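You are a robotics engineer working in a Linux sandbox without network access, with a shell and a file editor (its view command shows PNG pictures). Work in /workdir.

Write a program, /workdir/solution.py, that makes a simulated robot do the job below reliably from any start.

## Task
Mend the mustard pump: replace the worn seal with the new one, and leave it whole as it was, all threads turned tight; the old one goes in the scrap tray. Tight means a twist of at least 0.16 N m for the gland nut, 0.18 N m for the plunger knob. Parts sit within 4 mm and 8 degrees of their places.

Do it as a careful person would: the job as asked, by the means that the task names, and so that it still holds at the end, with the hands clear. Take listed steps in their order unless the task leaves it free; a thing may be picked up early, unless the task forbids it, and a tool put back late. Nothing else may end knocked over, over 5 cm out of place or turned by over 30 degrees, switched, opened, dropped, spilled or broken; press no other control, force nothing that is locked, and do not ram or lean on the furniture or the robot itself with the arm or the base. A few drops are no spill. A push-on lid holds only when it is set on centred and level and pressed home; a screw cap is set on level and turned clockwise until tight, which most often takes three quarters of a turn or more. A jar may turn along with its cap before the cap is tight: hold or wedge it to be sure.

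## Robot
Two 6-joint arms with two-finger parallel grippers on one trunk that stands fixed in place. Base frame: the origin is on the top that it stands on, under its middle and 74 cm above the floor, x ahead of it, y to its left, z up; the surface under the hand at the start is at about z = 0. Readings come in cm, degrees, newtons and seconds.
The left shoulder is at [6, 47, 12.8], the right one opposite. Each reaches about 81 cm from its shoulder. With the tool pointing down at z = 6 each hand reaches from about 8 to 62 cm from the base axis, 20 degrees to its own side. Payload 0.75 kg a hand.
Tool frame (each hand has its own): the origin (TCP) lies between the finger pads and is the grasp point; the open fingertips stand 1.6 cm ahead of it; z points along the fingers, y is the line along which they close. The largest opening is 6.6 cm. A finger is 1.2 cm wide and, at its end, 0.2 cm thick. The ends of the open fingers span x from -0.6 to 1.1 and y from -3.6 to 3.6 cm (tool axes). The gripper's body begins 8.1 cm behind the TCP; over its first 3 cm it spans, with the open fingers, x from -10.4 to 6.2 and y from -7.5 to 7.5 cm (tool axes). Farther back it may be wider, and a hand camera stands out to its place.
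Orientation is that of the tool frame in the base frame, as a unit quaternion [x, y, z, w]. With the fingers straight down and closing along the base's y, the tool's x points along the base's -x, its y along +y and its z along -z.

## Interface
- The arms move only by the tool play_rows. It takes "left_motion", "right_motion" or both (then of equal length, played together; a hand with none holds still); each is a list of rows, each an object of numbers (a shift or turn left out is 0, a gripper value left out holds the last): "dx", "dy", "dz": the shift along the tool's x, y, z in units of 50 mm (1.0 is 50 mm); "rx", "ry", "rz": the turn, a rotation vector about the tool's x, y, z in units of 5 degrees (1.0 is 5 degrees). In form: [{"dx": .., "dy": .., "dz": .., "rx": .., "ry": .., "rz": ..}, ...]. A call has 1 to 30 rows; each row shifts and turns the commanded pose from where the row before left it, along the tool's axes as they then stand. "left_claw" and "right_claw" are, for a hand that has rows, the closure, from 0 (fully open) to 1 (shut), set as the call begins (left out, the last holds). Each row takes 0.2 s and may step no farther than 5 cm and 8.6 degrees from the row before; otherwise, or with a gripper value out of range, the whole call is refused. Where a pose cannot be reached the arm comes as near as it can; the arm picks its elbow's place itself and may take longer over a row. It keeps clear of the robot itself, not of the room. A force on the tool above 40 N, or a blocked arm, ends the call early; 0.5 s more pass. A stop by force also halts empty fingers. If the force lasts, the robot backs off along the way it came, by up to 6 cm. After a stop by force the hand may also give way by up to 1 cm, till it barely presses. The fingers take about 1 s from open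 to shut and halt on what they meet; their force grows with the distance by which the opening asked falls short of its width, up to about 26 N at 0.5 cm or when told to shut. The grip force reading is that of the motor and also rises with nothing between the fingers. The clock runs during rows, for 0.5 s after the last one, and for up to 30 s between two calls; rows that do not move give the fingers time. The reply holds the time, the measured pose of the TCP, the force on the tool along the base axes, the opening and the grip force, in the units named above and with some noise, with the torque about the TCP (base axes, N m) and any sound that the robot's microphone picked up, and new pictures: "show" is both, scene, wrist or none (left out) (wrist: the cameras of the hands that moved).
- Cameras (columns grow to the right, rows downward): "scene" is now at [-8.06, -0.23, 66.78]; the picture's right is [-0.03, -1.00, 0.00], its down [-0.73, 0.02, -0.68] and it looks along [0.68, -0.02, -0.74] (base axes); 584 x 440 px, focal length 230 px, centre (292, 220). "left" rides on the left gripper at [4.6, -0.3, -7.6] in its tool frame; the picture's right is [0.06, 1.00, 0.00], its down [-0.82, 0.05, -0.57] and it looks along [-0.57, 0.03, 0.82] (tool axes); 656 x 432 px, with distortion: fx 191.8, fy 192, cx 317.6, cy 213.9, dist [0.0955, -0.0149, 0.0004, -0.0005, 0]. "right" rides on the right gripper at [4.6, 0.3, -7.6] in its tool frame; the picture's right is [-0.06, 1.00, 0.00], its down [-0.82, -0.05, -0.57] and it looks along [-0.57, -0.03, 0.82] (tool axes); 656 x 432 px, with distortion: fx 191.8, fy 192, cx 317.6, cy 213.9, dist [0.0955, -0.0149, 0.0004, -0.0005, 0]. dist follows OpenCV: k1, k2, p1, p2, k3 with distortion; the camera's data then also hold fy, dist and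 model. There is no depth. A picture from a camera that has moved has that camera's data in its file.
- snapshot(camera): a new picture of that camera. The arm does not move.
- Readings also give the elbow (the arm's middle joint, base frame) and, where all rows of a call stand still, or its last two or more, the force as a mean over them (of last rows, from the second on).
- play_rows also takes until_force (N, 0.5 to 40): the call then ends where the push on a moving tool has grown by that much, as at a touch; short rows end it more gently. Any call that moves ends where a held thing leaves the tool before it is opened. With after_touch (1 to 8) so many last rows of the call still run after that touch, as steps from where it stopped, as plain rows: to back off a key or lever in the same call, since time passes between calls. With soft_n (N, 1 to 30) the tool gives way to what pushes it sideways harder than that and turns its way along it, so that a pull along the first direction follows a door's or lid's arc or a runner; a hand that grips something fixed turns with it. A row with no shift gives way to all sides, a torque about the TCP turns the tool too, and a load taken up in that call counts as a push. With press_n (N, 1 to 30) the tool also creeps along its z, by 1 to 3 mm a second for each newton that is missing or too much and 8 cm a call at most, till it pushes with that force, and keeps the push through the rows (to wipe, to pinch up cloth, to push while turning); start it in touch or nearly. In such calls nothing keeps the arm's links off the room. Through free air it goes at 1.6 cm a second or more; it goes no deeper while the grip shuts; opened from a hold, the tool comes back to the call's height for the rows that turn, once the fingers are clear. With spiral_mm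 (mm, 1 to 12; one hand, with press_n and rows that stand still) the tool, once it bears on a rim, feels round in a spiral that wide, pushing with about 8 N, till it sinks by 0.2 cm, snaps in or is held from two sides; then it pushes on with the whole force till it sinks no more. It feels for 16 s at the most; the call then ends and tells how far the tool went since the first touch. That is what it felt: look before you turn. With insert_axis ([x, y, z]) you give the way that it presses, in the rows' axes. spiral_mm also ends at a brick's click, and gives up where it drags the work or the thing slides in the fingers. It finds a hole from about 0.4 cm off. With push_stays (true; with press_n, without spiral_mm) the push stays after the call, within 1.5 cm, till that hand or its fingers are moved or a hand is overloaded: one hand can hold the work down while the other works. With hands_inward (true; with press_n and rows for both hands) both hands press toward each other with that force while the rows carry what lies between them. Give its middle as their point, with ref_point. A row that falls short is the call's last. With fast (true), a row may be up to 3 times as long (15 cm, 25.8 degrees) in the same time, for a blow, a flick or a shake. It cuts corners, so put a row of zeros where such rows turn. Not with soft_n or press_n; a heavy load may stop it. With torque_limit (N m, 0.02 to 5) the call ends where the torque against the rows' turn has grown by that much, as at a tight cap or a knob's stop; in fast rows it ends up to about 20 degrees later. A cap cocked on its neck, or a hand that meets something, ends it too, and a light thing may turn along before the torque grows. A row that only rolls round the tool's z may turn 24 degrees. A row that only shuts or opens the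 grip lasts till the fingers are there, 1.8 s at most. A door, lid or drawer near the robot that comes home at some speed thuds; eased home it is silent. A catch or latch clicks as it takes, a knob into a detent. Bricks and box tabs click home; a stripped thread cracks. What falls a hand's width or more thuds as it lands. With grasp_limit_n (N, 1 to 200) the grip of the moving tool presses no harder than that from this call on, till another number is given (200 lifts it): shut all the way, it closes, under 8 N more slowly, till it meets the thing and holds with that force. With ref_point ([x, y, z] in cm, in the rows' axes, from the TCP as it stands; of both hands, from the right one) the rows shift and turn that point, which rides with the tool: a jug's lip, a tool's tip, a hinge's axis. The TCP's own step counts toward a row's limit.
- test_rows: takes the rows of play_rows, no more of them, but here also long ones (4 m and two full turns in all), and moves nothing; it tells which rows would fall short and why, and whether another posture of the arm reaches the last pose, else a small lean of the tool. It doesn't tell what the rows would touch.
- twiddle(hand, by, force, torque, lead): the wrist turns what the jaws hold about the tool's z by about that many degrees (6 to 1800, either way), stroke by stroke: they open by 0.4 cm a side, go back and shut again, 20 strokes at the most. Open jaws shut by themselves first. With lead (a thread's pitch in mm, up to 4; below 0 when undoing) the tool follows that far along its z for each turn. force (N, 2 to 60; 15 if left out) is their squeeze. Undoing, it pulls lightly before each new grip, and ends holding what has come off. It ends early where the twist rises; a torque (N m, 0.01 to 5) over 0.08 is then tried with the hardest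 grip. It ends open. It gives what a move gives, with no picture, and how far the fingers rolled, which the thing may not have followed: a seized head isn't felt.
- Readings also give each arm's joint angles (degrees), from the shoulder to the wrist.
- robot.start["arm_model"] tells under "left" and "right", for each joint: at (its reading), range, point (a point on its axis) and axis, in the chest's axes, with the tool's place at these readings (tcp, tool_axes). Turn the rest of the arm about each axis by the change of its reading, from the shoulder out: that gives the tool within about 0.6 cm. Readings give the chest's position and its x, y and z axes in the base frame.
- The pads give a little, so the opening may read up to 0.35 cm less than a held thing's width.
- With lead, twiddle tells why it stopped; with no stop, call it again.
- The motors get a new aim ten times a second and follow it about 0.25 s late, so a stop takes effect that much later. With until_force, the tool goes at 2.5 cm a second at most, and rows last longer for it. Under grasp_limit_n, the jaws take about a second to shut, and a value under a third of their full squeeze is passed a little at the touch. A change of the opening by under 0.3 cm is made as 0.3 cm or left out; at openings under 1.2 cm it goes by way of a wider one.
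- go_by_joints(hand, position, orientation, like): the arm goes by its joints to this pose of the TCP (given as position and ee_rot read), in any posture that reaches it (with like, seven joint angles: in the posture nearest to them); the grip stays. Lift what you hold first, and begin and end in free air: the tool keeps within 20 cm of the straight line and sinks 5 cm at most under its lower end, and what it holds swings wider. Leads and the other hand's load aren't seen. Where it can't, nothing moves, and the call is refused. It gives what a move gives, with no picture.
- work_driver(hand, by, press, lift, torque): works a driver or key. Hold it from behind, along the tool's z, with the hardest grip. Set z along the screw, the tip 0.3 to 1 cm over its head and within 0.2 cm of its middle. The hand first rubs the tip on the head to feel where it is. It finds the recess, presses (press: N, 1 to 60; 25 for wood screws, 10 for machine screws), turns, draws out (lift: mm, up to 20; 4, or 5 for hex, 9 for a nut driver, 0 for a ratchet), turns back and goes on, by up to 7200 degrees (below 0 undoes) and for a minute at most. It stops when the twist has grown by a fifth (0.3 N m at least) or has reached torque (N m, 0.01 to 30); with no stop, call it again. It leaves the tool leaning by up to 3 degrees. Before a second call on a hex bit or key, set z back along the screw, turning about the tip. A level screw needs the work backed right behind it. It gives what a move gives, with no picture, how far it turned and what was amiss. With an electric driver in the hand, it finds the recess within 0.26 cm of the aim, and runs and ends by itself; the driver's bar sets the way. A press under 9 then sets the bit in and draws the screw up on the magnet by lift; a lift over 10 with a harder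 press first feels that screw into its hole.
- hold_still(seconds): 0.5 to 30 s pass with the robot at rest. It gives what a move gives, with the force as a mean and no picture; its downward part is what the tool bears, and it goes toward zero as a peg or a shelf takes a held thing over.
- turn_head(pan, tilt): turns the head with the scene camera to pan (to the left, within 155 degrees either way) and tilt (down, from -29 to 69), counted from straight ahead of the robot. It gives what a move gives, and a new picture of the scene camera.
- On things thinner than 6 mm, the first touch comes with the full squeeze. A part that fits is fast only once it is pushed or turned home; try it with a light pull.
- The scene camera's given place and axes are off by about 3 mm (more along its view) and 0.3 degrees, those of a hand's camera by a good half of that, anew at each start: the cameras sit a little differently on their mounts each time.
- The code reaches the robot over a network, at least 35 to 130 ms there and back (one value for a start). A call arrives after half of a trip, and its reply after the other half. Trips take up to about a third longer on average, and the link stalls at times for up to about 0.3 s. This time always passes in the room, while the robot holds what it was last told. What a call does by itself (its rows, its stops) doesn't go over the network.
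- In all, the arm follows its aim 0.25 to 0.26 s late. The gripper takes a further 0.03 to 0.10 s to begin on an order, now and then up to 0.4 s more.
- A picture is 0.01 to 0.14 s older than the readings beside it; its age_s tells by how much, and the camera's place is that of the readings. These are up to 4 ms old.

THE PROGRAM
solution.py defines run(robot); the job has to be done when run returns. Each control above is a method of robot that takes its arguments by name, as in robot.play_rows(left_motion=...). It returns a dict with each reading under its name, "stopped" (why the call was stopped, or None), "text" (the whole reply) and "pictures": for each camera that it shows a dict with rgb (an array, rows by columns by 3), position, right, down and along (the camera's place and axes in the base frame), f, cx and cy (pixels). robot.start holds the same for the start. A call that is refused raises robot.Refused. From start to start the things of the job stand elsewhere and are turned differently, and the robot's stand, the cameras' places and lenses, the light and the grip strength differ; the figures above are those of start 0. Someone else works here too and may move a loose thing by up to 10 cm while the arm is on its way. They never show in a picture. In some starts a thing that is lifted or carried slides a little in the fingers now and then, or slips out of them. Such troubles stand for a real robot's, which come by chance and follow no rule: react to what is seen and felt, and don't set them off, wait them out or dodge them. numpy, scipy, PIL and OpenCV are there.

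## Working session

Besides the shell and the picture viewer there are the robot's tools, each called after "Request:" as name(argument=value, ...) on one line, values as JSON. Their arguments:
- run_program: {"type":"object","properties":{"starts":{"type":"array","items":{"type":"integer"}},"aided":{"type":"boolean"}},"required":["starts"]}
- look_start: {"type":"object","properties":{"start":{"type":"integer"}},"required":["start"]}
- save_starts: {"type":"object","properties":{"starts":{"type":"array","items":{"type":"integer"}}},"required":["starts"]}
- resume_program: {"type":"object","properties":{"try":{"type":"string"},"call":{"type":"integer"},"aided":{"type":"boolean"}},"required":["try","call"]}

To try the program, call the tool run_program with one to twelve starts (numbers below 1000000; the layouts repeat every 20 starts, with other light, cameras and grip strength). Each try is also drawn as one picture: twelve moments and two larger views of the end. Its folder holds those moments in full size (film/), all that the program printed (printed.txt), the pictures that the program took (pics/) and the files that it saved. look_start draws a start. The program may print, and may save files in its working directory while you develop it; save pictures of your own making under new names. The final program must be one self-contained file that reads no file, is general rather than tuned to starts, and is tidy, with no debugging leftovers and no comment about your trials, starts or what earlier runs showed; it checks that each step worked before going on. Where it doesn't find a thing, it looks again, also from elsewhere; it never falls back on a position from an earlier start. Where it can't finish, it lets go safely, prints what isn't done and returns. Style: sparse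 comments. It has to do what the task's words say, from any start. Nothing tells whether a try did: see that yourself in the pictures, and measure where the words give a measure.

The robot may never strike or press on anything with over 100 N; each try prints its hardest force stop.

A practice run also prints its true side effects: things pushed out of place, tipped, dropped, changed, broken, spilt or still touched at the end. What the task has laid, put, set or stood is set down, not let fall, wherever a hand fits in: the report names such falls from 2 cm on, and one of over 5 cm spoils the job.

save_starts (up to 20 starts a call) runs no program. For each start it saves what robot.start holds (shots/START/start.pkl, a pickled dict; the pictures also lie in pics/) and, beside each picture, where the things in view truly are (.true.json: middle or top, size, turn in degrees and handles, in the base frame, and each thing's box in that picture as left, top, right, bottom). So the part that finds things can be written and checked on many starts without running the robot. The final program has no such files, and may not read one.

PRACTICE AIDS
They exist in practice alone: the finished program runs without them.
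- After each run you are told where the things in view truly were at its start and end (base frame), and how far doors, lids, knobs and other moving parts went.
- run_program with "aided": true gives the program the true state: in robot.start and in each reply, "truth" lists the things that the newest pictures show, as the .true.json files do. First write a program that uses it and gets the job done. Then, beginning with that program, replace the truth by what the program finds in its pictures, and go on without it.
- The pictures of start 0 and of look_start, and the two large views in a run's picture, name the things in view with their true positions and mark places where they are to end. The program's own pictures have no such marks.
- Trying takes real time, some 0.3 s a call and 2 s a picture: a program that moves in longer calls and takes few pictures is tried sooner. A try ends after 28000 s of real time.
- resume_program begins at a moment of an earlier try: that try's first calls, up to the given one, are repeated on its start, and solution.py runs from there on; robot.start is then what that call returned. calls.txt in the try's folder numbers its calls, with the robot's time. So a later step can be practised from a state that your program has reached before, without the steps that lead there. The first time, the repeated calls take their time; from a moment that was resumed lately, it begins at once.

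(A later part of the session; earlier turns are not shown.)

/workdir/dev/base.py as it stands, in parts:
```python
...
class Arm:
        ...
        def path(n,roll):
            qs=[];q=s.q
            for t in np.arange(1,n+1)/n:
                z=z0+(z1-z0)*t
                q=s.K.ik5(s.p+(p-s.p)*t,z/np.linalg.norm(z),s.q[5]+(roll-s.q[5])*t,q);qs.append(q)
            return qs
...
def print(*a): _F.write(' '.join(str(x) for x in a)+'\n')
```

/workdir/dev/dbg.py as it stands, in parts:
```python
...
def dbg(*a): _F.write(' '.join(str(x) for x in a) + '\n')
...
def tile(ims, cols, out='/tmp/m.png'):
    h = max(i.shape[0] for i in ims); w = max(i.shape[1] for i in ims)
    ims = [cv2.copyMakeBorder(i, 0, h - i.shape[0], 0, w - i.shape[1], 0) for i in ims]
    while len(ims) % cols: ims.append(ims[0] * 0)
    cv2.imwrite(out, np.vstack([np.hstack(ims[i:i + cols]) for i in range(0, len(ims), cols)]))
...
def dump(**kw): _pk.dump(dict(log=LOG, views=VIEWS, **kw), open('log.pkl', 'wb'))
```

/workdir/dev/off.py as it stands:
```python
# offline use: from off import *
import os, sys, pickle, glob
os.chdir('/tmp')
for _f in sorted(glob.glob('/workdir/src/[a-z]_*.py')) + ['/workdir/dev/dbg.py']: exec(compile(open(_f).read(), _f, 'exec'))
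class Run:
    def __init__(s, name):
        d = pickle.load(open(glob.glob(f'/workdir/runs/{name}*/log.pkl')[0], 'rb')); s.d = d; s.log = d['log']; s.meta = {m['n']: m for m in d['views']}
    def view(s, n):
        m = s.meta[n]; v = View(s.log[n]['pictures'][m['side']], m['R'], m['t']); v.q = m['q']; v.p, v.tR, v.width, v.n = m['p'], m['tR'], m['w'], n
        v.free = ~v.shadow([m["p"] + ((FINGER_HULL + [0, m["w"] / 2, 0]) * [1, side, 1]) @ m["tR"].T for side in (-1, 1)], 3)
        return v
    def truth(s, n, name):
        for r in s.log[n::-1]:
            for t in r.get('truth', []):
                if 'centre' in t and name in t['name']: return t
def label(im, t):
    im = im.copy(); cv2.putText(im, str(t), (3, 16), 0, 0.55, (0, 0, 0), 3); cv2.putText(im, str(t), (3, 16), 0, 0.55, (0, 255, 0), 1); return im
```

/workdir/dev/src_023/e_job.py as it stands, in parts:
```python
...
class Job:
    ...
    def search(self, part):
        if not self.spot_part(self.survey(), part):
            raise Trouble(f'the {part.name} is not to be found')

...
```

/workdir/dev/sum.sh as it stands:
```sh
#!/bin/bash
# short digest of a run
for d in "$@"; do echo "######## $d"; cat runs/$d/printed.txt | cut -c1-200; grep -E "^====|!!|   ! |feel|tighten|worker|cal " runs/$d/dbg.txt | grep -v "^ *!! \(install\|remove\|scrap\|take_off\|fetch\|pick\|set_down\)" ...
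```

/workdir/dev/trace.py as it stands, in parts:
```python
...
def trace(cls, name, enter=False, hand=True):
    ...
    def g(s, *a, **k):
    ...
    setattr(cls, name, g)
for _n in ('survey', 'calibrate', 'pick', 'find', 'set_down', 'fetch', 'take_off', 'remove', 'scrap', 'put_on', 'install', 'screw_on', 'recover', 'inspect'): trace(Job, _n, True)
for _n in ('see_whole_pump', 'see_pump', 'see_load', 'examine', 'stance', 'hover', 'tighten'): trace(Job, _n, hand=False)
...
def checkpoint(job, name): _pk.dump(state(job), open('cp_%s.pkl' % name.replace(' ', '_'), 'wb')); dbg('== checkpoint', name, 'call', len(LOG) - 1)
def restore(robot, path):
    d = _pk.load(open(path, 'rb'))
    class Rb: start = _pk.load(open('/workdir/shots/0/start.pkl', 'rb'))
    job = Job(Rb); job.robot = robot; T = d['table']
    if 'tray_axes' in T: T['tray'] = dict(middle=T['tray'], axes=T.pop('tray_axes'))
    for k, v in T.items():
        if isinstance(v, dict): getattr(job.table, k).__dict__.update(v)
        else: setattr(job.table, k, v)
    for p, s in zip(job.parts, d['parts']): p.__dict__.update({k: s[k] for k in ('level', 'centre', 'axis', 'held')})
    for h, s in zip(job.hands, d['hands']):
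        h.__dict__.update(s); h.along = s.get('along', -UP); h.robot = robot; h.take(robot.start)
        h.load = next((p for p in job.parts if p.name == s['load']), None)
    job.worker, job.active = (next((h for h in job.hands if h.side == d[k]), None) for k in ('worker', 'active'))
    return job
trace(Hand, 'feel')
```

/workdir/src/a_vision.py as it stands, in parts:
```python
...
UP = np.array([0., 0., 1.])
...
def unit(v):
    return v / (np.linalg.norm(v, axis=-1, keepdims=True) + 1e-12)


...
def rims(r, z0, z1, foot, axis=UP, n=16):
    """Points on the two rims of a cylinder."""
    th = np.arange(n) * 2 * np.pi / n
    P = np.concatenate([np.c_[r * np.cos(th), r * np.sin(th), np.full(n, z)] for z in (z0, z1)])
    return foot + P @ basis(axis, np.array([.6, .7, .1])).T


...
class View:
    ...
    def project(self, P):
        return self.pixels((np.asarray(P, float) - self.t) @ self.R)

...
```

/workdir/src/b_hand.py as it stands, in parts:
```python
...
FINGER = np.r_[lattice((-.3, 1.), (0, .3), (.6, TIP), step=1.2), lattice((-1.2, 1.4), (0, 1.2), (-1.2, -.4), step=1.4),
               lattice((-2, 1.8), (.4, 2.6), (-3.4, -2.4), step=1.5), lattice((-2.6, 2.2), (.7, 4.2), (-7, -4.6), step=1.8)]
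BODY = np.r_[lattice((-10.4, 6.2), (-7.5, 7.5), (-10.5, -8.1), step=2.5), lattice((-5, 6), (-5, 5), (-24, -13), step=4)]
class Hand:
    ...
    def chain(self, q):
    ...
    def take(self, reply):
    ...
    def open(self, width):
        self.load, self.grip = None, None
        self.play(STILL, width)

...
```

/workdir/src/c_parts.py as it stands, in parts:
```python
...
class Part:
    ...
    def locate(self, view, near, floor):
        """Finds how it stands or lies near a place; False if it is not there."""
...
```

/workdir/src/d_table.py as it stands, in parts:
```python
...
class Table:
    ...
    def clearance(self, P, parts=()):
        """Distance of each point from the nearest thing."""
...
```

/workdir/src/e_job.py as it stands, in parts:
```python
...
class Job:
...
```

```bash
cd /workdir && sed -n 75,102p runs/031_start0/calls.txt | cut -c1-200; sed -n 80,99p runs/031_start5/calls.txt | cut -c1-200
```

```text
75 146.0 s play_rows
76 147.5 s play_rows
77 148.5 s play_rows
78 151.9 s play_rows
79 153.3 s play_rows
80 154.1 s play_rows
81 162.3 s play_rows
82 163.1 s play_rows
83 164.8 s play_rows
84 166.0 s play_rows
85 167.0 s play_rows
86 167.9 s play_rows
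87 169.3 s play_rows
88 170.1 s play_rows
89 177.1 s play_rows
90 178.3 s play_rows
91 179.1 s play_rows
92 180.0 s play_rows
93 180.8 s play_rows
94 182.7 s play_rows
95 184.1 s play_rows
96 185.9 s play_rows
97 188.3 s play_rows
98 192.4 s play_rows
99 193.8 s play_rows
100 195.8 s play_rows
101 199.1 s play_rows
102 200.2 s turn_head
80 160.5 s play_rows
81 161.8 s play_rows
82 162.8 s play_rows
83 163.8 s play_rows
84 165.2 s play_rows
85 166.0 s play_rows
86 173.7 s play_rows
87 174.9 s play_rows
88 176.2 s play_rows
89 177.0 s play_rows
90 177.9 s play_rows
91 178.8 s play_rows
92 180.5 s play_rows
93 182.0 s play_rows
94 183.8 s play_rows
95 186.8 s play_rows
96 188.2 s play_rows
97 189.8 s play_rows
98 193.6 s play_rows
99 194.8 s turn_head
```

```bash
cd /workdir && for r in 011_start0 013_start3 017_start3; do echo "## $r"; grep -n -B7 -A9 "left the tool" runs/$r/dbg.txt | cut -c1-220 | head -22; done; cat > /tmp/p1.py <<'E'
import sys; sys.path.insert(0,'/workdir/dev')
from off import *
for rn,ns in (('031_start0',range(94,101)),('031_start5',range(92,98))):
    r=Run(rn)
    for n in ns:
        x=r.log[n]; t=[t for t in x.get('truth',[]) if 'spring' in t['name'] and 'centre' in t]
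        print(rn,n,x['time_s'],x['right_position'],x['right_grip_width'],x['right_grasp_force'],x['right_force'],t and (t[0]['centre'],t[0]['tilt'],t[0]['yaw']))
E
python3 /tmp/p1.py
```

```text
## 011_start0
1-   rel [0.2  0.03 0.3 ] 1 15.0 4.0 17.9 130.6 
2-   rel [0.26 0.04 0.34] 1 -12.0 4.0 17.5 132.0 
3-   rel [0.3  0.07 0.35] 2 -38.0 4.0 18.1 133.5 
4-   rel [0.33 0.08 0.31] 2 -64.0 4.0 17.5 134.9 
5-   rel [0.32 0.08 0.26] 2 -90.0 4.0 17.9 136.3 
6-   rel [0.41 0.08 0.32] 2 -117.0 4.0 17.9 137.7 
7-   rel [0.39 0.05 0.33] 2 -143.0 4.0 18.0 139.1 
8:   rel [11.79 -8.92 23.19] 180 108.0 0.0 11.8 141.2 stopped in row 4 (right hand): the held thing left the tool; the commanded pose is now the measured one
9-   rel [  6.78 -12.58  23.17] 180 108.0 0.0 12.9 142.6 
10-   rel [  5.24 -11.7   22.75] 180 108.0 0.0 13.4 143.4 
11-   rel [  4.14 -11.1   22.17] 180 108.0 0.0 12.9 144.2 
12-   rel [  2.89 -10.28  21.72] 180 108.0 0.0 12.5 144.9 
13-   rel [ 1.63 -9.48 21.26] 180 108.0 0.0 13.1 145.7 
14-   rel [ 0.52 -8.72 20.73] 180 108.0 0.0 13.0 146.5 
15-   rel [-0.83 -7.88 20.4 ] 180 108.0 0.0 12.8 147.3 
16-   rel [-2.08 -7.16 19.86] 180 108.0 0.0 12.7 148.0 
17-   rel [-3.35 -6.46 19.48] 180 108.0 0.0 12.7 148.8 
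## 013_start3
101-115 r t 181.8 p [26.32  1.29 21.19] grip F [-3.  -9.1 -0.1] w 4.0 19.2 
102-116 r t 185.5 p [26.71  1.24 21.21] turn F [ 6.4 10.   5.5] w 4.0 19.0 
103-       plunger knob [25.9, 1.6, 21.1] yaw -155.0 tilt 1 [20.0, 22.2]
104-       mustard pump [27.7, 0.3, 10.4] yaw 49.0 tilt 1 [0.0, 20.9]
105-117 r t 187.8 p [26.17  0.56 22.27] err [-0.55 -0.68 -2.23] rot [-3.35  1.29  0.96] F [  1.2   1.4 -16.1] w 4.03 19.8 
106-       plunger knob [25.5, 1.1, 21.3] yaw -158.0 tilt 2 [20.1, 22.4]
107-       mustard pump [27.4, -0.1, 10.6] yaw 47.0 tilt 2 [0.0, 21.2]
108:118 r t 190.6 p [25.11 -3.5  23.39] err [-0.06  3.94  1.12] rot [-0.05  0.12  2.03] F [ -5.2 -10.2  -6. ] w 0.0 0.1 stopped in row 5 (right hand): the held thing left the tool; the commanded pose is now the measured 
109-120 r t 198.9 p [ 12.02 -14.    22.08] err [0.02 0.   0.08] rot [ 0.22 -0.18  0.11] F [2.8 9.8 5.2] w 0.0 0.9 
110-121 r t 201.1 p [ 12.32 -14.06   2.98] go0 err [ 0.32 -0.06  0.18] rot [-0.44 -0.12 -0.38] F [-0.1  1.6  4.5] w 0.0 0.2 
111-   pic log 122
112-124 r t 203.5 p [ 12.05 -13.93   1.7 ] go1 err [ 0.05  0.07 -0.1 ] rot [ 0.23 -0.24  0.1 ] F [1.1 0.6 4.7] w 0.0 0.3 
113-125 r t 205.3 p [ 11.89 -14.     1.58] grip F [0.7 2.8 2.6] w 6.6 0.0 
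114-   pic log 126
115-127 r t 207.1 p [ 12.11 -13.84   6.44] err [0.11 0.16 0.44] rot [ 0.79 -0.61 -0.37] F [ 0.6  1.  -6.4] w 6.6 0.1 
116-       plunger knob [26.1, 1.8, 21.1] yaw -137.0 tilt 0 [20.0, 22.1]
117-128 r t 208.3 p [  6.92 -13.9    6.33] err [-0.08  0.1   0.33] rot [ 0.93 -0.49 -0.7 ] F [ 0.4 10.6 -0.7] w 6.6 0.1 
--
123-139 r t 224.9 p [26.56  1.64 17.13] grip F [ 8.  17.3  5.5] w 2.91 9.1 
124-   pic log 140
125-141 r t 228.3 p [26.28  1.87 17.13] err [-0.28  0.23 -7.37] rot [-3.66  1.62  0.65] F [ 8.  19.6  8.9] w 2.94 9.7 stopped in row 8 (right hand): the force on the tool passed its limit at 40 N (the readings are from a
126-       return spring [25.9, 2.7, 17.3] yaw -144.0 tilt 0 [15.3, 19.3]
## 017_start3
1-     see 2 [24.49 -8.04  0.  ] 0.0 [-0.14  0.03] [10.4  11.5  20.05] [0.9  0.88 0.84]
2-7 r t 222.5 grip p [24.43 -8.06 22.09] tilt [-0.07  0.09] roll -0 w 4.0 19.1 F [-2.8, -7.6, -0.6] Tz 0.01
3-8 r t 223.9 lifted p [24.53 -8.   23.91] tilt [ 0.13 -0.25] roll -0 w 4.0 19.8 F [-5.3, -12.6, -6.5] Tz -0.01
4-         plunger knob [24.6, -8.0, 23.1] yaw -42.0 tilt 1 [22.0, 24.2]
5-         mustard pump [22.2, -8.1, 10.4] yaw -89.0 tilt 0 [0.0, 20.8]
6:   ! 10 play_rows stopped in row 8 (right hand): the held thing left the tool; the commanded pose is now the measured one heard: thud | stopped in row 8 (right hand): the held thing left the tool; the commanded pose is
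7-15 r t 233.7 down p [ 12.02 -21.97   1.72] tilt [0.   0.19] roll 28 w 0.0 25.8 F [-1.5, -1.1, 13.2] Tz -0.03
8-         plunger knob [12.3, -24.9, 1.1] yaw -14.0 tilt 0 [0.0, 2.1]
9-20 r t 238.7 parked p [ 12.46 -22.2    6.17] tilt [ 0.42 -0.11] roll 28 w 6.57 0.1 F [-0.8, -0.2, -5.2] Tz 0.05
10-         plunger knob [13.5, -27.3, 1.1] yaw -28.0 tilt 0 [0.0, 2.1]
11-     see 23 [24.5  -8.03  0.  ] 0.05 [-0.24  0.28] [10.4 11.5] [0.94 0.7 ]
12-     see 28 [24.51 -8.02  0.  ] 0.07 [-0.19  0.19] [10.4 11.5] [0.8 0.7]
13-31 r t 252.9 grip p [24.53 -8.13 18.17] tilt [-0.3  -0.22] roll -0 w 2.08 16.5 F [0.6, 0.2, -0.4] Tz -0.01
14-33 r t 256.3 lifted p [24.46 -8.13 24.03] tilt [-0.16 -0.57] roll -0 w 2.08 16.1 F [-4.4, -11.4, -5.5] Tz -0.02
15-         return spring [24.5, -8.1, 23.2] yaw -89.0 tilt 0 [21.2, 25.2]
031_start0 94 182.7 [29.35, -2.94, 17.33] 3.58 0.1 [9.5, 20.6, 4.4] ([29.5, -3.0, 17.3], 0, -90.0)
031_start0 95 184.1 [29.59, -2.98, 17.58] 3.58 0.1 [9.6, 20.0, 4.8] ([29.5, -3.0, 17.3], 0, -90.0)
031_start0 96 185.9 [29.57, -2.99, 17.63] 2.1 9.3 [8.1, 14.4, 2.8] ([29.5, -3.0, 17.4], 0, -90.0)
031_start0 97 188.3 [29.39, -3.03, 24.38] 2.05 8.5 [-10.4, -19.3, -10.8] ([29.5, -2.8, 21.6], 0, -78.0)
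031_start0 98 192.4 [33.5, -11.95, 24.25] 0.0 9.3 [-3.1, -4.4, -3.1] ([29.3, -2.9, 17.3], 0, -57.0)
031_start0 99 193.8 [33.5, -11.95, 24.26] 0.0 8.7 [-3.5, -3.9, -2.3] ([29.3, -2.9, 17.3], 0, -57.0)
031_start0 100 195.8 [33.49, -11.93, 24.26] 3.5 0.1 [-2.3, -2.3, -1.7] ([29.3, -2.9, 17.3], 0, -57.0)
031_start5 92 180.5 [29.69, -7.88, 17.07] 3.59 0.1 [1.1, 1.3, 5.9] ([29.5, -8.0, 17.3], 0, -90.0)
031_start5 93 182.0 [29.89, -8.0, 17.46] 3.59 0.1 [1.7, 1.2, 4.4] ([29.5, -8.0, 17.3], 0, -90.0)
031_start5 94 183.8 [29.82, -7.97, 17.38] 2.07 9.4 [-1.4, -3.4, 2.2] ([29.4, -8.0, 17.3], 0, -87.0)
031_start5 95 186.8 [29.89, -7.9, 24.06] 0.0 0.0 [-0.4, -1.7, -0.4] ([29.4, -7.9, 17.3], 0, -88.0)
031_start5 96 188.2 [29.89, -7.9, 24.06] 0.0 0.0 [-0.6, -0.6, -0.9] ([29.4, -7.9, 17.3], 0, -88.0)
031_start5 97 189.8 [29.89, -7.9, 24.07] 3.51 0.1 [-2.7, -3.2, -2.0] ([29.4, -7.9, 17.3], 0, -88.0)
```

```bash
cd /workdir && dev/sum.sh 028_start0 | cut -c1-150 | head -40; grep -n -A8 "taking off the spring" runs/028_start0/dbg.txt | cut -c1-220;  grep -n -A8 "taking off the spring" runs/031_start6/dbg.txt runs/031_start11/dbg.txt | cut -c1-250
```

```text
######## 028_start0
Trouble: the spring is not where it was set down
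Trouble: the fingers closed to 3.17 cm, which is not the worn seal
Trouble: the fingers closed to 2.1 cm, which is not the worn seal
Trouble: the fingers closed to 2.12 cm, which is not the worn seal
Trouble: the fingers closed to 3.15 cm, which is not the worn seal
Trouble: the fingers closed to 1.27 cm, which is not the worn seal
Trouble: the fingers closed to 2.08 cm, which is not the worn seal
Trouble: the fingers closed to 3.17 cm, which is not the worn seal
NOT DONE putting the worn seal in the tray
calls 281 time 551.0
====  finding the pump and the tray
  cal left [-1.97 -0.5   0.22  4.92  0.13 -0.56 -0.    0.   -0.   -0.07 -0.11 -0.07] misfit 0.000 [array([1.  , 0.88, 0.95, 0.69]), array([1.  , 0.56,
  cal right [-0.64 -0.65  0.62  1.05 -0.05  1.24 -0.02  0.   -0.01 -0.21  0.13  0.08] misfit 0.010 [array([0.94, 0.71, 0.93, 1.  ]), array([0.96, 0.81
pump [29.6  -3.25  0.  ] [-1.   -0.03  0.  ] seal [ 37.03 -31.89   0.5 ] worker right
====  taking off the plunger knob
====  taking off the spring
====  taking off the gland nut
====  taking off the bush
====  putting the worn seal in the tray
  !! close_on: the fingers closed to 3.17 cm, which is not the worn seal
  !! close_on: the fingers closed to 2.1 cm, which is not the worn seal
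  !! close_on: the fingers closed to 2.12 cm, which is not the worn seal
  !! close_on: the fingers closed to 3.15 cm, which is not the worn seal
  !! close_on: the fingers closed to 1.27 cm, which is not the worn seal
  !! close_on: the fingers closed to 2.08 cm, which is not the worn seal
  !! close_on: the fingers closed to 3.17 cm, which is not the worn seal
61:====  taking off the spring
62-> remove (spring)
63- > take_off (spring)
64-  86 t173 open(3.55) ->  p [29.76 -3.16 23.57] r -0 w 3.58 Fz 0.5 Tz 0.03
65-  87 t174 see_pump(view87) -> Fit([29.62 -3.3  -0.03] tilt [-0.19  0.08] lv [10.4 11.5] share [0.94 1.  ]) [lv 15.30] T[29.5, -3.0, 17.3]/0/-90.0
66-  89 t175 see_pump(view89) -> Fit([29.64 -3.29 -0.02] tilt [-0.28 -0.01] lv [10.4 11.5] share [0.91 0.97]) [lv 15.30] T[29.5, -3.0, 17.3]/0/-90.0
67-  92 t180 close_on([29.57 -3.29 17.25], [0. 0. 1.], 10) ->  [held [-0.04 -0.    0.68] -0] T[29.3, -3.0, 17.4]/0/-89.0 p [29.48 -3.29 17.93] r -1 w 2.1 Fz 2.2 Tz -0.01
68- > set_down (right, [20])
69-  93 t183 stance([20]) -> [ 39.05  19.39 104.5   -1.05  56.25 -22.88] [held [-0.04 -0.    0.68] -0] T[29.5, -3.1, 24.1]/0/-89.0
runs/031_start6/dbg.txt:61:====  taking off the spring
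runs/031_start6/dbg.txt-62-> remove (spring)
runs/031_start6/dbg.txt-63- > take_off (spring)
runs/031_start6/dbg.txt-64-  83 t163 open(3.55) ->  p [24.54  2.06 23.45] r -1 w 3.55 Fz -1.1 Tz -0.02
runs/031_start6/dbg.txt-65-  84 t164 see_pump(view84) -> Fit([24.56  2.13  0.02] tilt [-0.2   0.07] lv [10.4 11.5] share [0.94 1.  ]) [lv 15.30] T[24.5, 2.0, 17.3]/0/-90.0
runs/031_start6/dbg.txt-66-  86 t166 see_pump(view86) -> Fit([24.57  2.12 -0.  ] tilt [-0.18  0.06] lv [10.4 11.5] share [0.95 1.  ]) [lv 15.30] T[24.5, 2.0, 17.3]/0/-90.0
runs/031_start6/dbg.txt-67-  88 t169 close_on([24.53  2.14 17.25], [0. 0. 1.], 10) ->  [held [0.05 0.   0.45] 0] T[24.3, 2.0, 17.4]/0/-90.0 p [24.37  2.03 17.7 ] r -2 w 2.15 Fz 2.8 Tz 0.02
runs/031_start6/dbg.txt-68- > set_down (left, [20])
runs/031_start6/dbg.txt-69-  89 t172 stance([20]) -> [ 44.84  24.96  95.9    2.31  61.81 -11.47] [held [0.05 0.   0.45] 0] T[24.7, 2.1, 24.3]/1/-90.0
--
runs/031_start11/dbg.txt:61:====  taking off the spring
runs/031_start11/dbg.txt-62-> remove (spring)
runs/031_start11/dbg.txt-63- > take_off (spring)
runs/031_start11/dbg.txt-64-  86 t176 open(3.55) ->  p [29.7  -3.05 23.34] r 0 w 3.57 Fz -7.3 Tz -0.02
runs/031_start11/dbg.txt-65-  87 t176 see_pump(view87) -> Fit([29.63 -3.27 -0.05] tilt [ 0.02 -0.02] lv [10.4 11.5] share [0.95 1.  ]) [lv 15.30] T[29.5, -3.0, 17.3]/0/-90.0
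runs/031_start11/dbg.txt-66-  90 t182 close_on([29.63 -3.28 17.25], [0. 0. 1.], 10) ->  [held [ 0.05 -0.    0.71] -0] T[29.4, -3.0, 17.4]/0/-90.0 p [29.62 -3.22 17.96] r 0 w 2.13 Fz 4.8 Tz 0.03
runs/031_start11/dbg.txt-67- > set_down (right, [20])
runs/031_start11/dbg.txt-68-  91 t184 stance([20]) -> [ 45.1   16.56 108.17   2.05  55.72 108.01] [held [ 0.05 -0.    0.71] -0] T[29.4, -3.0, 24.1]/0/-90.0
runs/031_start11/dbg.txt-69-  93 t193 see_load(view93) -> 1.00 [held [-0.12  0.01  0.68] -0] T[33.1, -19.2, 6.4]/0/146.0
```

```bash
cd /workdir && ls runs/031_start0/film runs/031_start5/film; python3 -c "
import cv2,glob
for f in sorted(glob.glob('runs/031_start5/film/*'))[:3]: print(f, cv2.imread(f).shape)
"; grep -n "stopped in" runs/031_start0/dbg.txt runs/031_start5/dbg.txt | grep "   ! " | cut -c1-150
```

```text
runs/031_start0/film:
00_0s.png
01_51s.png
02_104s.png
03_221s.png
04_348s.png
05_502s.png
06_709s.png
07_820s.png
08_971s.png
09_1228s.png
10_1498s.png
11_1705s.png

runs/031_start5/film:
00_0s.png
01_27s.png
02_63s.png
03_85s.png
04_109s.png
05_141s.png
06_195s.png
07_236s.png
08_326s.png
09_423s.png
10_519s.png
11_546s.png
runs/031_start5/film/00_0s.png (400, 640, 3)
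runs/031_start5/film/01_27s.png (400, 640, 3)
runs/031_start5/film/02_63s.png (400, 640, 3)
runs/031_start0/dbg.txt:70:   ! 98 play_rows stopped in row 4 (right hand): the held thing left the tool; the commanded pose is now the measured one s
runs/031_start0/dbg.txt:101:   ! 143 play_rows stopped in row 30 (right hand): the force on the tool passed its limit at 50 N (the readings are from a
runs/031_start0/dbg.txt:179:   ! 276 play_rows stopped in row 1 (right hand): the force on the tool passed its limit at 44 N (the readings are from af
runs/031_start0/dbg.txt:207:   ! 321 play_rows stopped in row 22 (right hand): the force on the tool passed its limit at 40 N (the readings are from a
runs/031_start0/dbg.txt:245:   ! 388 play_rows stopped in row 20 (right hand): the force on the tool passed its limit at 48 N (the readings are from a
runs/031_start0/dbg.txt:277:   ! 434 play_rows stopped in row 10 (right hand): the force on the tool passed its limit at 46 N (the readings are from a
runs/031_start5/dbg.txt:69:   ! 95 play_rows stopped in row 9 (right hand): the held thing left the tool; the commanded pose is now the measured one s
runs/031_start5/dbg.txt:105:   ! 158 play_rows stopped in row 11 (right hand): the force on the tool passed its limit at 40 N (the readings are from a
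runs/031_start5/dbg.txt:113:   ! 163 play_rows stopped in row 16 (right hand): the force on the tool passed its limit at 40 N (the readings are from a
runs/031_start5/dbg.txt:121:   ! 168 play_rows stopped in row 16 (right hand): the force on the tool passed its limit at 40 N (the readings are from a
runs/031_start5/dbg.txt:129:   ! 173 play_rows stopped in row 16 (right hand): the force on the tool passed its limit at 58 N (the readings are from a
runs/031_start5/dbg.txt:137:   ! 178 play_rows stopped in row 16 (right hand): the force on the tool passed its limit at 47 N (the readings are from a
runs/031_start5/dbg.txt:145:   ! 183 play_rows stopped in row 16 (right hand): the force on the tool passed its limit at 52 N (the readings are from a
```

```bash
cd /workdir && cat > /tmp/p2.py <<'E'
import sys; sys.path.insert(0,'/workdir/dev')
from off import *
exec(open('/workdir/dev/trace.py').read().split("for _n in")[0])
src=open('/workdir/dev/trace.py').read()
exec(src[src.index('def restore'):src.index("trace(Hand, 'feel')")])
for rn,ns in (('031_start0',(143,276,321,388,434)),('031_start5',(158,163,168,173,178,183))):
    r=Run(rn)
    class Rb: start=r.log[0]
    job=restore(Rb,f'/workdir/runs/{rn}/cp_2.pkl')
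    H=job.hands[1]
    for n in ns:
        H.take(r.log[n]); x=r.log[n]
        tp=r.truth(n,'mustard pump')
        fin=FINGER+[0,H.width/2,0]; fin=np.r_[fin,fin*[1,-1,1]]
        out=[]
        for nm,P in (('fing',fin),('body',BODY)):
            W=H.p+P@H.R.T; g=job.table.clearance(W,job.parts[2:4]); i=g.argmin(); j=W[:,2].argmin()
            out.append('%s gap %.1f at %s->%s  low %.1f'%(nm,g[i],P[i],W[i],W[j,2]))
        pts=H.chain(H.q+H.fix[:6])[2]
        print(rn,n,'p',H.p,'z',H.R[:,2],'x',H.R[:,0],'F',x['right_force'],'pump',job.table.pump,tp['centre'],tp['yaw']); print('    ',*out,sep='\n    '); print('     elbow',pts[2],'wrist',pts[4],'q',H.q)
print([ (t['name'],t.get('centre'),t.get('size')) for t in r.log[0]['truth']])
E
python3 /tmp/p2.py
```

```text
Traceback (most recent call last):
  File "/tmp/p2.py", line 9, in <module>
    job=restore(Rb,f'/workdir/runs/{rn}/cp_2.pkl')
  File "<string>", line 2, in restore
NameError: name '_pk' is not defined
```

```bash
cd /workdir && python3 -c "
import cv2,numpy as np
fs=['runs/031_start5/film/09_423s.png','runs/031_start5/film/10_519s.png','runs/031_start0/film/06_709s.png','runs/031_start0/film/03_221s.png']
ims=[cv2.imread(f) for f in fs]
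cv2.imwrite('/tmp/m.png',np.vstack([np.hstack(ims[:2]),np.hstack(ims[2:])]))"
```

```text
(no output)
```

View /tmp/m.png

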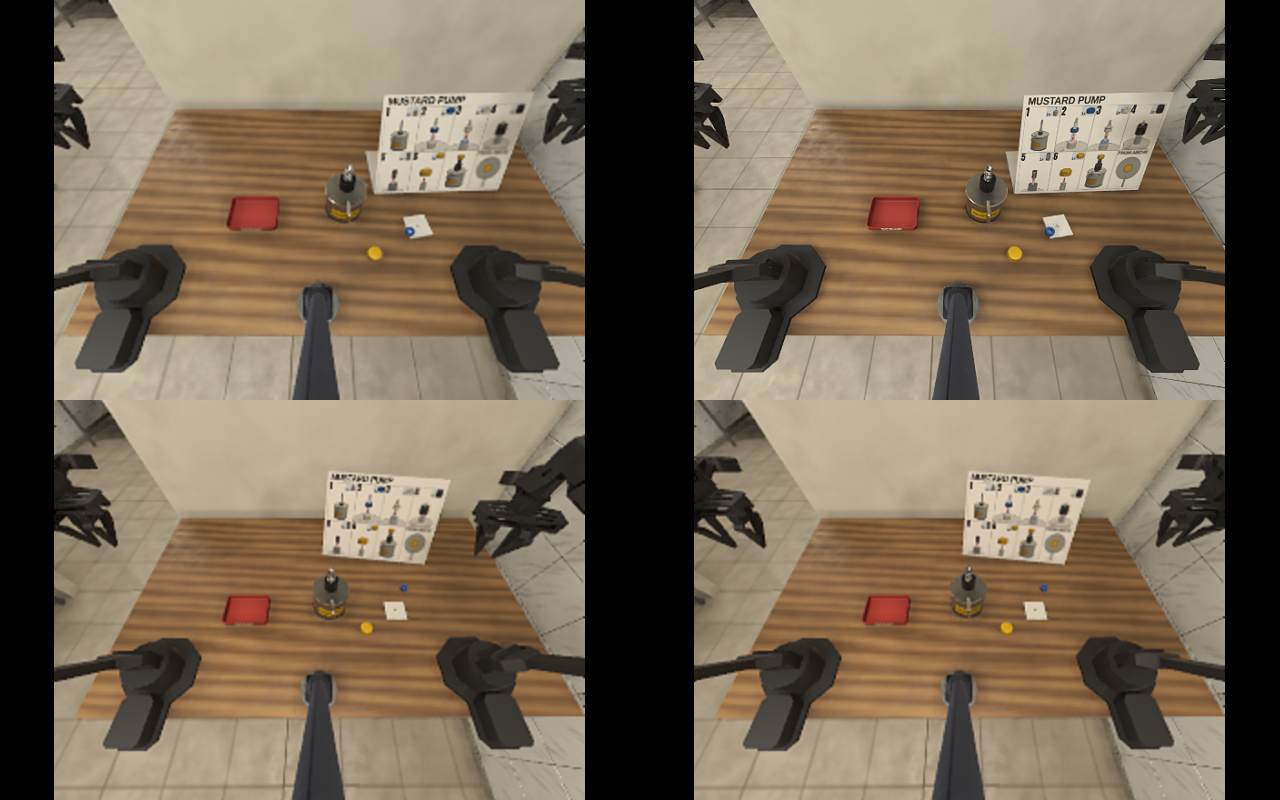

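```bash
cd /workdir && sed -i 's/^src=open/import pickle as _pk\nsrc=open/' /tmp/p2.py && python3 /tmp/p2.py
```

```text
031_start0 143 p [21.45 -8.61 10.39] z [ 0.29  0.18 -0.94] x [0.82 0.46 0.35] F [1.2, 3.7, -2.4] pump [29.62 -3.28  0.  ] [26.7, -4.1, 10.4] -85.0
    
    fing gap 2.3 at [ 1.   -1.68  1.65]->[21.93 -6.4   9.22]  low 8.7
    body gap 4.8 at [-10.4  -7.5  -8.1]->[ 6.86 -8.36 14.52]  low 14.3
     elbow [  8.38 -38.38  42.06] wrist [ 15.59 -12.28  29.13] q [  75.18    6.4   109.19  -18.72   50.58 -126.61]
031_start0 276 p [20.89 -9.55 12.46] z [ 0.3   0.2  -0.93] x [0.83 0.42 0.36] F [0.4, 0.3, 0.3] pump [29.62 -3.28  0.  ] [26.0, -5.0, 10.4] -77.0
    
    fing gap 3.3 at [ 1.   -1.67  1.65]->[21.45 -7.33 11.34]  low 10.7
    body gap 4.9 at [-10.4  -7.5  -8.1]->[ 6.32 -8.87 16.6 ]  low 16.0
     elbow [  7.79 -40.26  42.59] wrist [ 14.9  -13.47  31.1 ] q [  75.76    2.57  110.01  -18.6    52.81 -124.49]
031_start0 321 p [ 21.7  -12.67  10.77] z [ 0.02  0.   -1.  ] x [0.65 0.76 0.01] F [2.0, 8.0, 4.5] pump [29.62 -3.28  0.  ] [24.2, -7.1, 10.4] -68.0
    
    fing gap 5.1 at [ 1.4  -1.81 -0.4 ]->[ 21.23 -10.43  11.17]  low 9.1
    body gap 5.5 at [ 6.2  -1.07 -8.1 ]->[24.8  -7.29 18.93]  low 18.7
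     elbow [  9.97 -38.17  41.83] wrist [ 21.39 -12.73  30.74] q [  66.43    7.86  103.89   -1.89   67.76 -164.6 ]
031_start0 388 p [ 20.95 -31.87   1.59] z [-0.18 -0.59 -0.78] x [-0.24 -0.75  0.62] F [0.4, 1.0, 5.3] pump [29.62 -3.28  0.  ] [24.2, -7.1, 10.4] -68.0
    
    fing gap 1.2 at [-1.2 -1.8 -0.4]->[ 23.02 -31.28   1.16]  low 0.1
    body gap 1.8 at [-10.4  -7.5  -8.1]->[ 32.05 -21.54   1.47]  low 1.4
     elbow [ 13.71 -35.83  40.22] wrist [ 24.64 -19.99  17.21] q [ 56.02  15.74 124.41 -12.07  77.4  -12.4 ]
031_start0 434 p [ 27.89 -16.89   6.49] z [-0.39 -0.12 -0.91] x [-0.91  0.17  0.37] F [9.4, 8.4, 0.4] pump [29.62 -3.28  0.  ] [24.5, -6.6, 10.4] -64.0
    
    fing gap 0.9 at [ 2.2   6.03 -4.6 ]->[ 28.37 -10.07  10.43]  low 4.5
    body gap 1.8 at [-0.91  7.5  -8.1 ]->[32.75 -8.74 12.2 ]  low 8.7
     elbow [ 17.64 -34.29  38.08] wrist [ 35.78 -14.5   24.68] q [48.13 23.7  92.89 11.11 84.88 51.3 ]
031_start5 158 p [ 21.1  -24.18   8.39] z [-0.2  -0.51 -0.84] x [-0.32 -0.77  0.55] F [3.0, 6.5, 3.0] pump [28.97 -7.66  0.  ] [27.2, -8.0, 10.4] -90.0
    
    fing gap 5.7 at [-2.6  -5.96 -7.  ]->[ 28.84 -20.84  12.89]  low 6.8
    body gap -0.9 at [-10.4   -1.07  -8.1 ]->[ 27.05 -12.42   9.45]  low 9.3
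     elbow [ 12.27 -36.11  40.68] wrist [ 25.05 -13.91  25.07] q [ 60.52  14.4  107.29  -8.7   92.68  -7.01]
031_start5 163 p [ 20.84 -24.41   8.49] z [-0.2  -0.52 -0.83] x [-0.31 -0.77  0.56] F [1.2, 3.6, 0.4] pump [28.97 -7.66  0.  ] [27.2, -8.0, 10.4] -90.0
    
    fing gap 5.9 at [-2.6  -5.96 -7.  ]->[ 28.61 -21.01  12.88]  low 6.9
    body gap -0.6 at [-10.4   -1.07  -8.1 ]->[ 26.72 -12.61   9.46]  low 9.4
     elbow [ 12.18 -36.27  40.76] wrist [ 24.94 -14.1   25.1 ] q [ 60.53  14.02 107.78  -8.39  92.97  -7.71]
031_start5 168 p [ 20.78 -24.31   8.46] z [-0.2  -0.52 -0.83] x [-0.31 -0.77  0.55] F [2.3, 4.4, 1.3] pump [28.97 -7.66  0.  ] [27.2, -8.0, 10.4] -90.0
    
    fing gap 6.0 at [-2.6  -5.96 -7.  ]->[ 28.53 -20.91  12.88]  low 6.9
    body gap -0.6 at [-10.4   -1.07  -8.1 ]->[ 26.67 -12.51   9.44]  low 9.4
     elbow [ 12.15 -36.21  40.74] wrist [ 24.82 -13.98  25.08] q [ 60.77  14.1  107.71  -8.42  92.9   -7.3 ]
031_start5 173 p [ 20.94 -24.55   8.75] z [-0.21 -0.53 -0.82] x [-0.31 -0.76  0.57] F [1.1, 2.2, 0.7] pump [28.97 -7.66  0.  ] [27.2, -8.0, 10.4] -90.0
    
    fing gap 5.8 at [-2.6  -5.96 -7.  ]->[ 28.72 -21.05  13.05]  low 7.2
    body gap -0.5 at [-10.4   -1.07  -8.1 ]->[ 26.81 -12.72   9.46]  low 9.4
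     elbow [ 12.27 -36.13  40.68] wrist [ 25.08 -13.9   25.15] q [ 60.49  14.36 107.18  -8.8   94.3   -7.69]
031_start5 178 p [ 20.52 -24.29   8.66] z [-0.2  -0.53 -0.82] x [-0.31 -0.76  0.57] F [0.4, -0.7, -1.1] pump [28.97 -7.66  0.  ] [27.2, -8.0, 10.4] -90.0
    
    fing gap 6.2 at [-2.6  -5.96 -7.  ]->[ 28.26 -20.77  13.03]  low 7.1
    body gap -0.5 at [-10.4   -1.07  -8.1 ]->[ 26.35 -12.44   9.45]  low 9.3
     elbow [ 12.07 -36.07  40.71] wrist [ 24.51 -13.67  25.11] q [ 61.41  14.27 107.39  -8.62  93.92  -6.9 ]
031_start5 183 p [ 20.78 -24.19   8.61] z [-0.2  -0.53 -0.83] x [-0.31 -0.77  0.56] F [1.7, 3.2, -0.2] pump [28.97 -7.66  0.  ] [27.2, -8.0, 10.4] -90.0
    
    fing gap 6.0 at [-2.6  -5.96 -7.  ]->[ 28.5  -20.68  12.99]  low 7.1
    body gap -0.7 at [-10.4   -1.07  -8.1 ]->[ 26.57 -12.33   9.46]  low 9.4
     elbow [ 12.17 -36.01  40.66] wrist [ 24.72 -13.64  25.11] q [ 61.15  14.47 107.09  -8.77  93.71  -7.29]
[('new seal', [20.4, -27.4, 1.3], [2.7, 2.7, 1.0]), ('return spring', [29.5, -8.0, 17.3], [2.2, 2.1, 4.0]), ('gland nut', [29.5, -8.0, 13.4], [4.4, 4.4, 3.8]), ('plunger knob', [29.5, -8.0, 20.4], [4.2, 4.2, 2.1]), ('scrap tray', None, [13.6, 9.6]), ('mustard pump', [27.3, -8.0, 10.4], [12.0, 16.5, 20.8]), ('leaflet', [45.0, -39.1, 13.3], [42.0, 19.3, 26.5]), ('peg board', [22.6, -30.3, 0.8], [7.0, 7.0, 1.6]), ('scrap tray', [26.5, 20.0, 1.3], [15.0, 11.0, 2.5])]
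```

```bash
cd /workdir && cat > /tmp/p3.py <<'E'
import re,glob,numpy as np,collections
D=collections.defaultdict(list)
for f in sorted(glob.glob('/workdir/runs/0[23]*/dbg.txt')):
    step=''
    for l in open(f):
        if l.startswith('===='): step=l[6:].strip()
        m=re.search(r'(\d+) t\d+ examine\(view\d+\) -> (\w+) s([\d.]+) \[at \[([^\]]*)\] \[([^\]]*)\]\] T\[([^\]]*)\]/(\d+)',l)
        if m and m[2]=='True':
            p=np.array(m[4].split(),float); t=np.array(m[6].split(','),float)
            D[step.split()[-1] if step else '?'].append((float(m[3]),round(float(np.linalg.norm(p-t)),1),int(m[7]),f.split('/')[-2][:3]+':'+m[1]))
for k,v in D.items():
    print(k,'true',sorted((a,c) for a,b,c,d in v if b<2)); print('   false',sorted(a for a,b,c,d in v if b>=2))
E
python3 /tmp/p3.py; cat /tmp/l1.py
```

```text
knob true [(1.57, 0), (1.65, 0), (1.69, 0), (1.71, 0), (1.73, 0), (1.74, 0), (1.74, 0), (1.76, 0), (1.77, 0)]
   false []
spring true [(1.1, 0), (1.17, 0), (1.23, 0), (1.64, 0), (1.73, 0), (1.79, 0), (1.81, 0)]
   false [0.63, 0.75, 0.76, 0.8, 0.82, 0.84, 0.84, 0.85, 0.87, 0.88, 0.9, 0.94, 0.96, 0.98, 0.99, 1.02, 1.04, 1.17, 1.19, 1.24, 1.24, 1.24, 1.28, 1.31, 1.33, 1.44]
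nut true [(1.51, 0), (1.53, 0), (1.55, 0), (1.66, 0), (1.68, 0), (1.78, 0), (1.82, 0)]
   false []
bush true [(1.12, 0), (1.28, 0), (1.41, 0), (1.59, 0), (1.61, 0), (1.67, 0), (1.73, 0)]
   false []
tray true [(1.33, 0), (1.44, 0), (1.45, 0), (1.49, 0), (1.49, 0), (1.5, 0), (1.51, 0), (1.52, 0), (1.53, 0), (1.53, 0)]
   false []
seal true [(1.62, 0), (1.67, 0), (1.75, 0), (1.81, 0), (1.83, 0), (1.86, 0), (1.88, 0)]
   false []
check true [(1.46, 0), (1.47, 0), (1.48, 0)]
   false []
? true [(1.85, 0), (1.86, 0)]
   false []
import sys; sys.path.insert(0,'/workdir/dev')
from off import *
import time
class Rb: start=pickle.load(open('/workdir/shots/0/start.pkl','rb'))
J=Job(Rb)
P=dict(knob=J.knob,spring=J.spring,nut=J.nut,bush=J.bush,worn=J.worn,new=J.seal)
cases={'023':[(87,'knob'),(105,'spring'),(172,'nut'),(188,'bush'),(203,'worn'),(207,'new'),(222,'new'),(227,'new'),(255,'bush'),(280,'nut'),(365,'spring'),(387,'knob')],
'026':[(4,'knob')]+[(n,'knob') for n in (18,20,22,24,26,29,41,57,59,61,63,65)]+[(n,'nut') for n in (67,81,83,85,87,89,92,105,108,114)]+[(118,'spring'),(143,'spring'),(186,'spring'),(143,'bush'),(159,'bush'),(229,'new'),(231,'new')],
'027':[(n,'spring') for n in (3,17,19,21,23,25,70,132,150)]+[(n,'bush') for n in (29,42,44,46,48,50)]+[(n,'nut') for n in (54,68,70,72,74,76,80,94,96,98,102,152)]+[(n,'knob') for n in (105,118,120,122,124,126)]}
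rng=np.random.default_rng(0); ims=[]
for run,cs in cases.items():
    r=Run(run)
    for n,name in cs:
        v=r.view(n); p=P[name]; t=r.truth(n,name); c=np.array(t['centre'])-[.5,.35,0]
        p.axis=UP; p.ratio=None; p.centre=None; t0=time.time()
        ok=p.locate(v,c+np.r_[rng.normal(0,.4,2),0],.4 if name=='worn' else 0)
        dt=time.time()-t0
        print(run,n,name,ok,'%.2f'%p.score,'err',(p.centre-c) if ok else None,p.axis,'true tilt',t['tilt'],'ratio',p.ratio and '%.2f'%p.ratio,'%.1fs'%dt)
        cc=p.centre if ok else c
        im=v.rgb.astype(np.uint8)[...,::-1].copy(); S=3; im=cv2.resize(im,None,fx=S,fy=S,interpolation=cv2.INTER_CUBIC)
        Q=(v.project(rims(p.radius,-p.height/2,p.height/2,cc,p.axis,40))+.5)*S
        cv2.polylines(im,[Q[:40].round().astype(np.int32)],True,(0,0,255)); cv2.polylines(im,[Q[40:].round().astype(np.int32)],True,(0,255,0))
        u,w=((v.project(cc)+.5)*S).astype(int); u=np.clip(u,110,im.shape[1]-110); w=np.clip(w,130,im.shape[0]-130)
        ims.append(label(im[w-130:w+130,u-110:u+110],'%s %d %.2f'%(run,n,p.score)))
    del r
tile(ims[:40],8); tile(ims[40:],8,'/tmp/m2.png')
```

```bash
cd /workdir && cat > /tmp/p4.py <<'E'
import sys; sys.path.insert(0,'/workdir/dev')
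from off import *
import re
# collect spring examples: (view, centre, axis, true?)
out=[]
for f in sorted(glob.glob('/workdir/runs/0[23]*/dbg.txt')):
    rn=f.split('/')[-2]; step=''; r=None
    for l in open(f):
        if l.startswith('===='): step=l
        m=re.search(r'(\d+) t\d+ examine\(view\d+\) -> (\w+) s([\d.]+) \[at \[([^\]]*)\] \[([^\]]*)\]\] T\[([^\]]*)\]/(\d+)',l)
        if m and m[2]=='True' and 'spring' in step:
            r=r or Run(rn); p=np.array(m[4].split(),float); t=np.array(m[6].split(','),float)
            out.append((r.view(int(m[1])),p,unit(np.array(m[5].split(),float)),np.linalg.norm(p-t)<2,rn[:3]+':'+m[1]))
    del r
class Rb: start=pickle.load(open('/workdir/shots/0/start.pkl','rb'))
J=Job(Rb); s=J.spring
for run,ns in (('026',(118,143,186)),('027',(3,17,19,21,23,25,70,132,150))):
    r=Run(run)
    for n in ns:
        v=r.view(n); t=r.truth(n,'spring'); c=np.array(t['centre'])-[.5,.35,0]; s.axis=UP
        ok=s.locate(v,c,0); print(run,n,ok,s.score,t['tilt'])
        out.append((v,s.centre if ok else c,s.axis,True,run+':%d'%n))
ims=[]
for v,c,a,ok,name in out:
    v.cache={}
    im=cv2.resize(v.rgb.astype(np.uint8)[...,::-1],None,fx=2,fy=2,interpolation=cv2.INTER_CUBIC)
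    Q=(v.project(rims(s.radius,-s.height/2,s.height/2,c,a,40))+.5)*2
    cv2.polylines(im,[cv2.convexHull(Q.round().astype(np.int32))],True,(0,255,0) if ok else (0,0,255))
    u,w=((v.project(c)+.5)*2).astype(int); u=np.clip(u,80,im.shape[1]-80); w=np.clip(w,90,im.shape[0]-90)
    ims.append(label(im[w-90:w+90,u-80:u+80],name))
tile(ims,9)
pickle.dump([(dict(v.__dict__,rgb=v.rgb.astype(np.uint8)),c,a,ok,n) for v,c,a,ok,n in out],open('/tmp/springs.pkl','wb'))
E
python3 /tmp/p4.py
```

```text
026 118 True 1.697515633641043 0
026 143 True 1.543103448275862 0
026 186 True 1.6281263907432133 0
027 3 True 1.6927845664920997 0
027 17 True 1.3588034107946025 90
027 19 True 1.283731803721199 90
027 21 True 1.441406829992576 90
027 23 True 1.3101778656126482 90
027 25 True 0.9523342670401493 90
027 70 True 1.4101379650160137 90
027 132 True 1.5181140564861495 90
027 150 False 0.0 90
```

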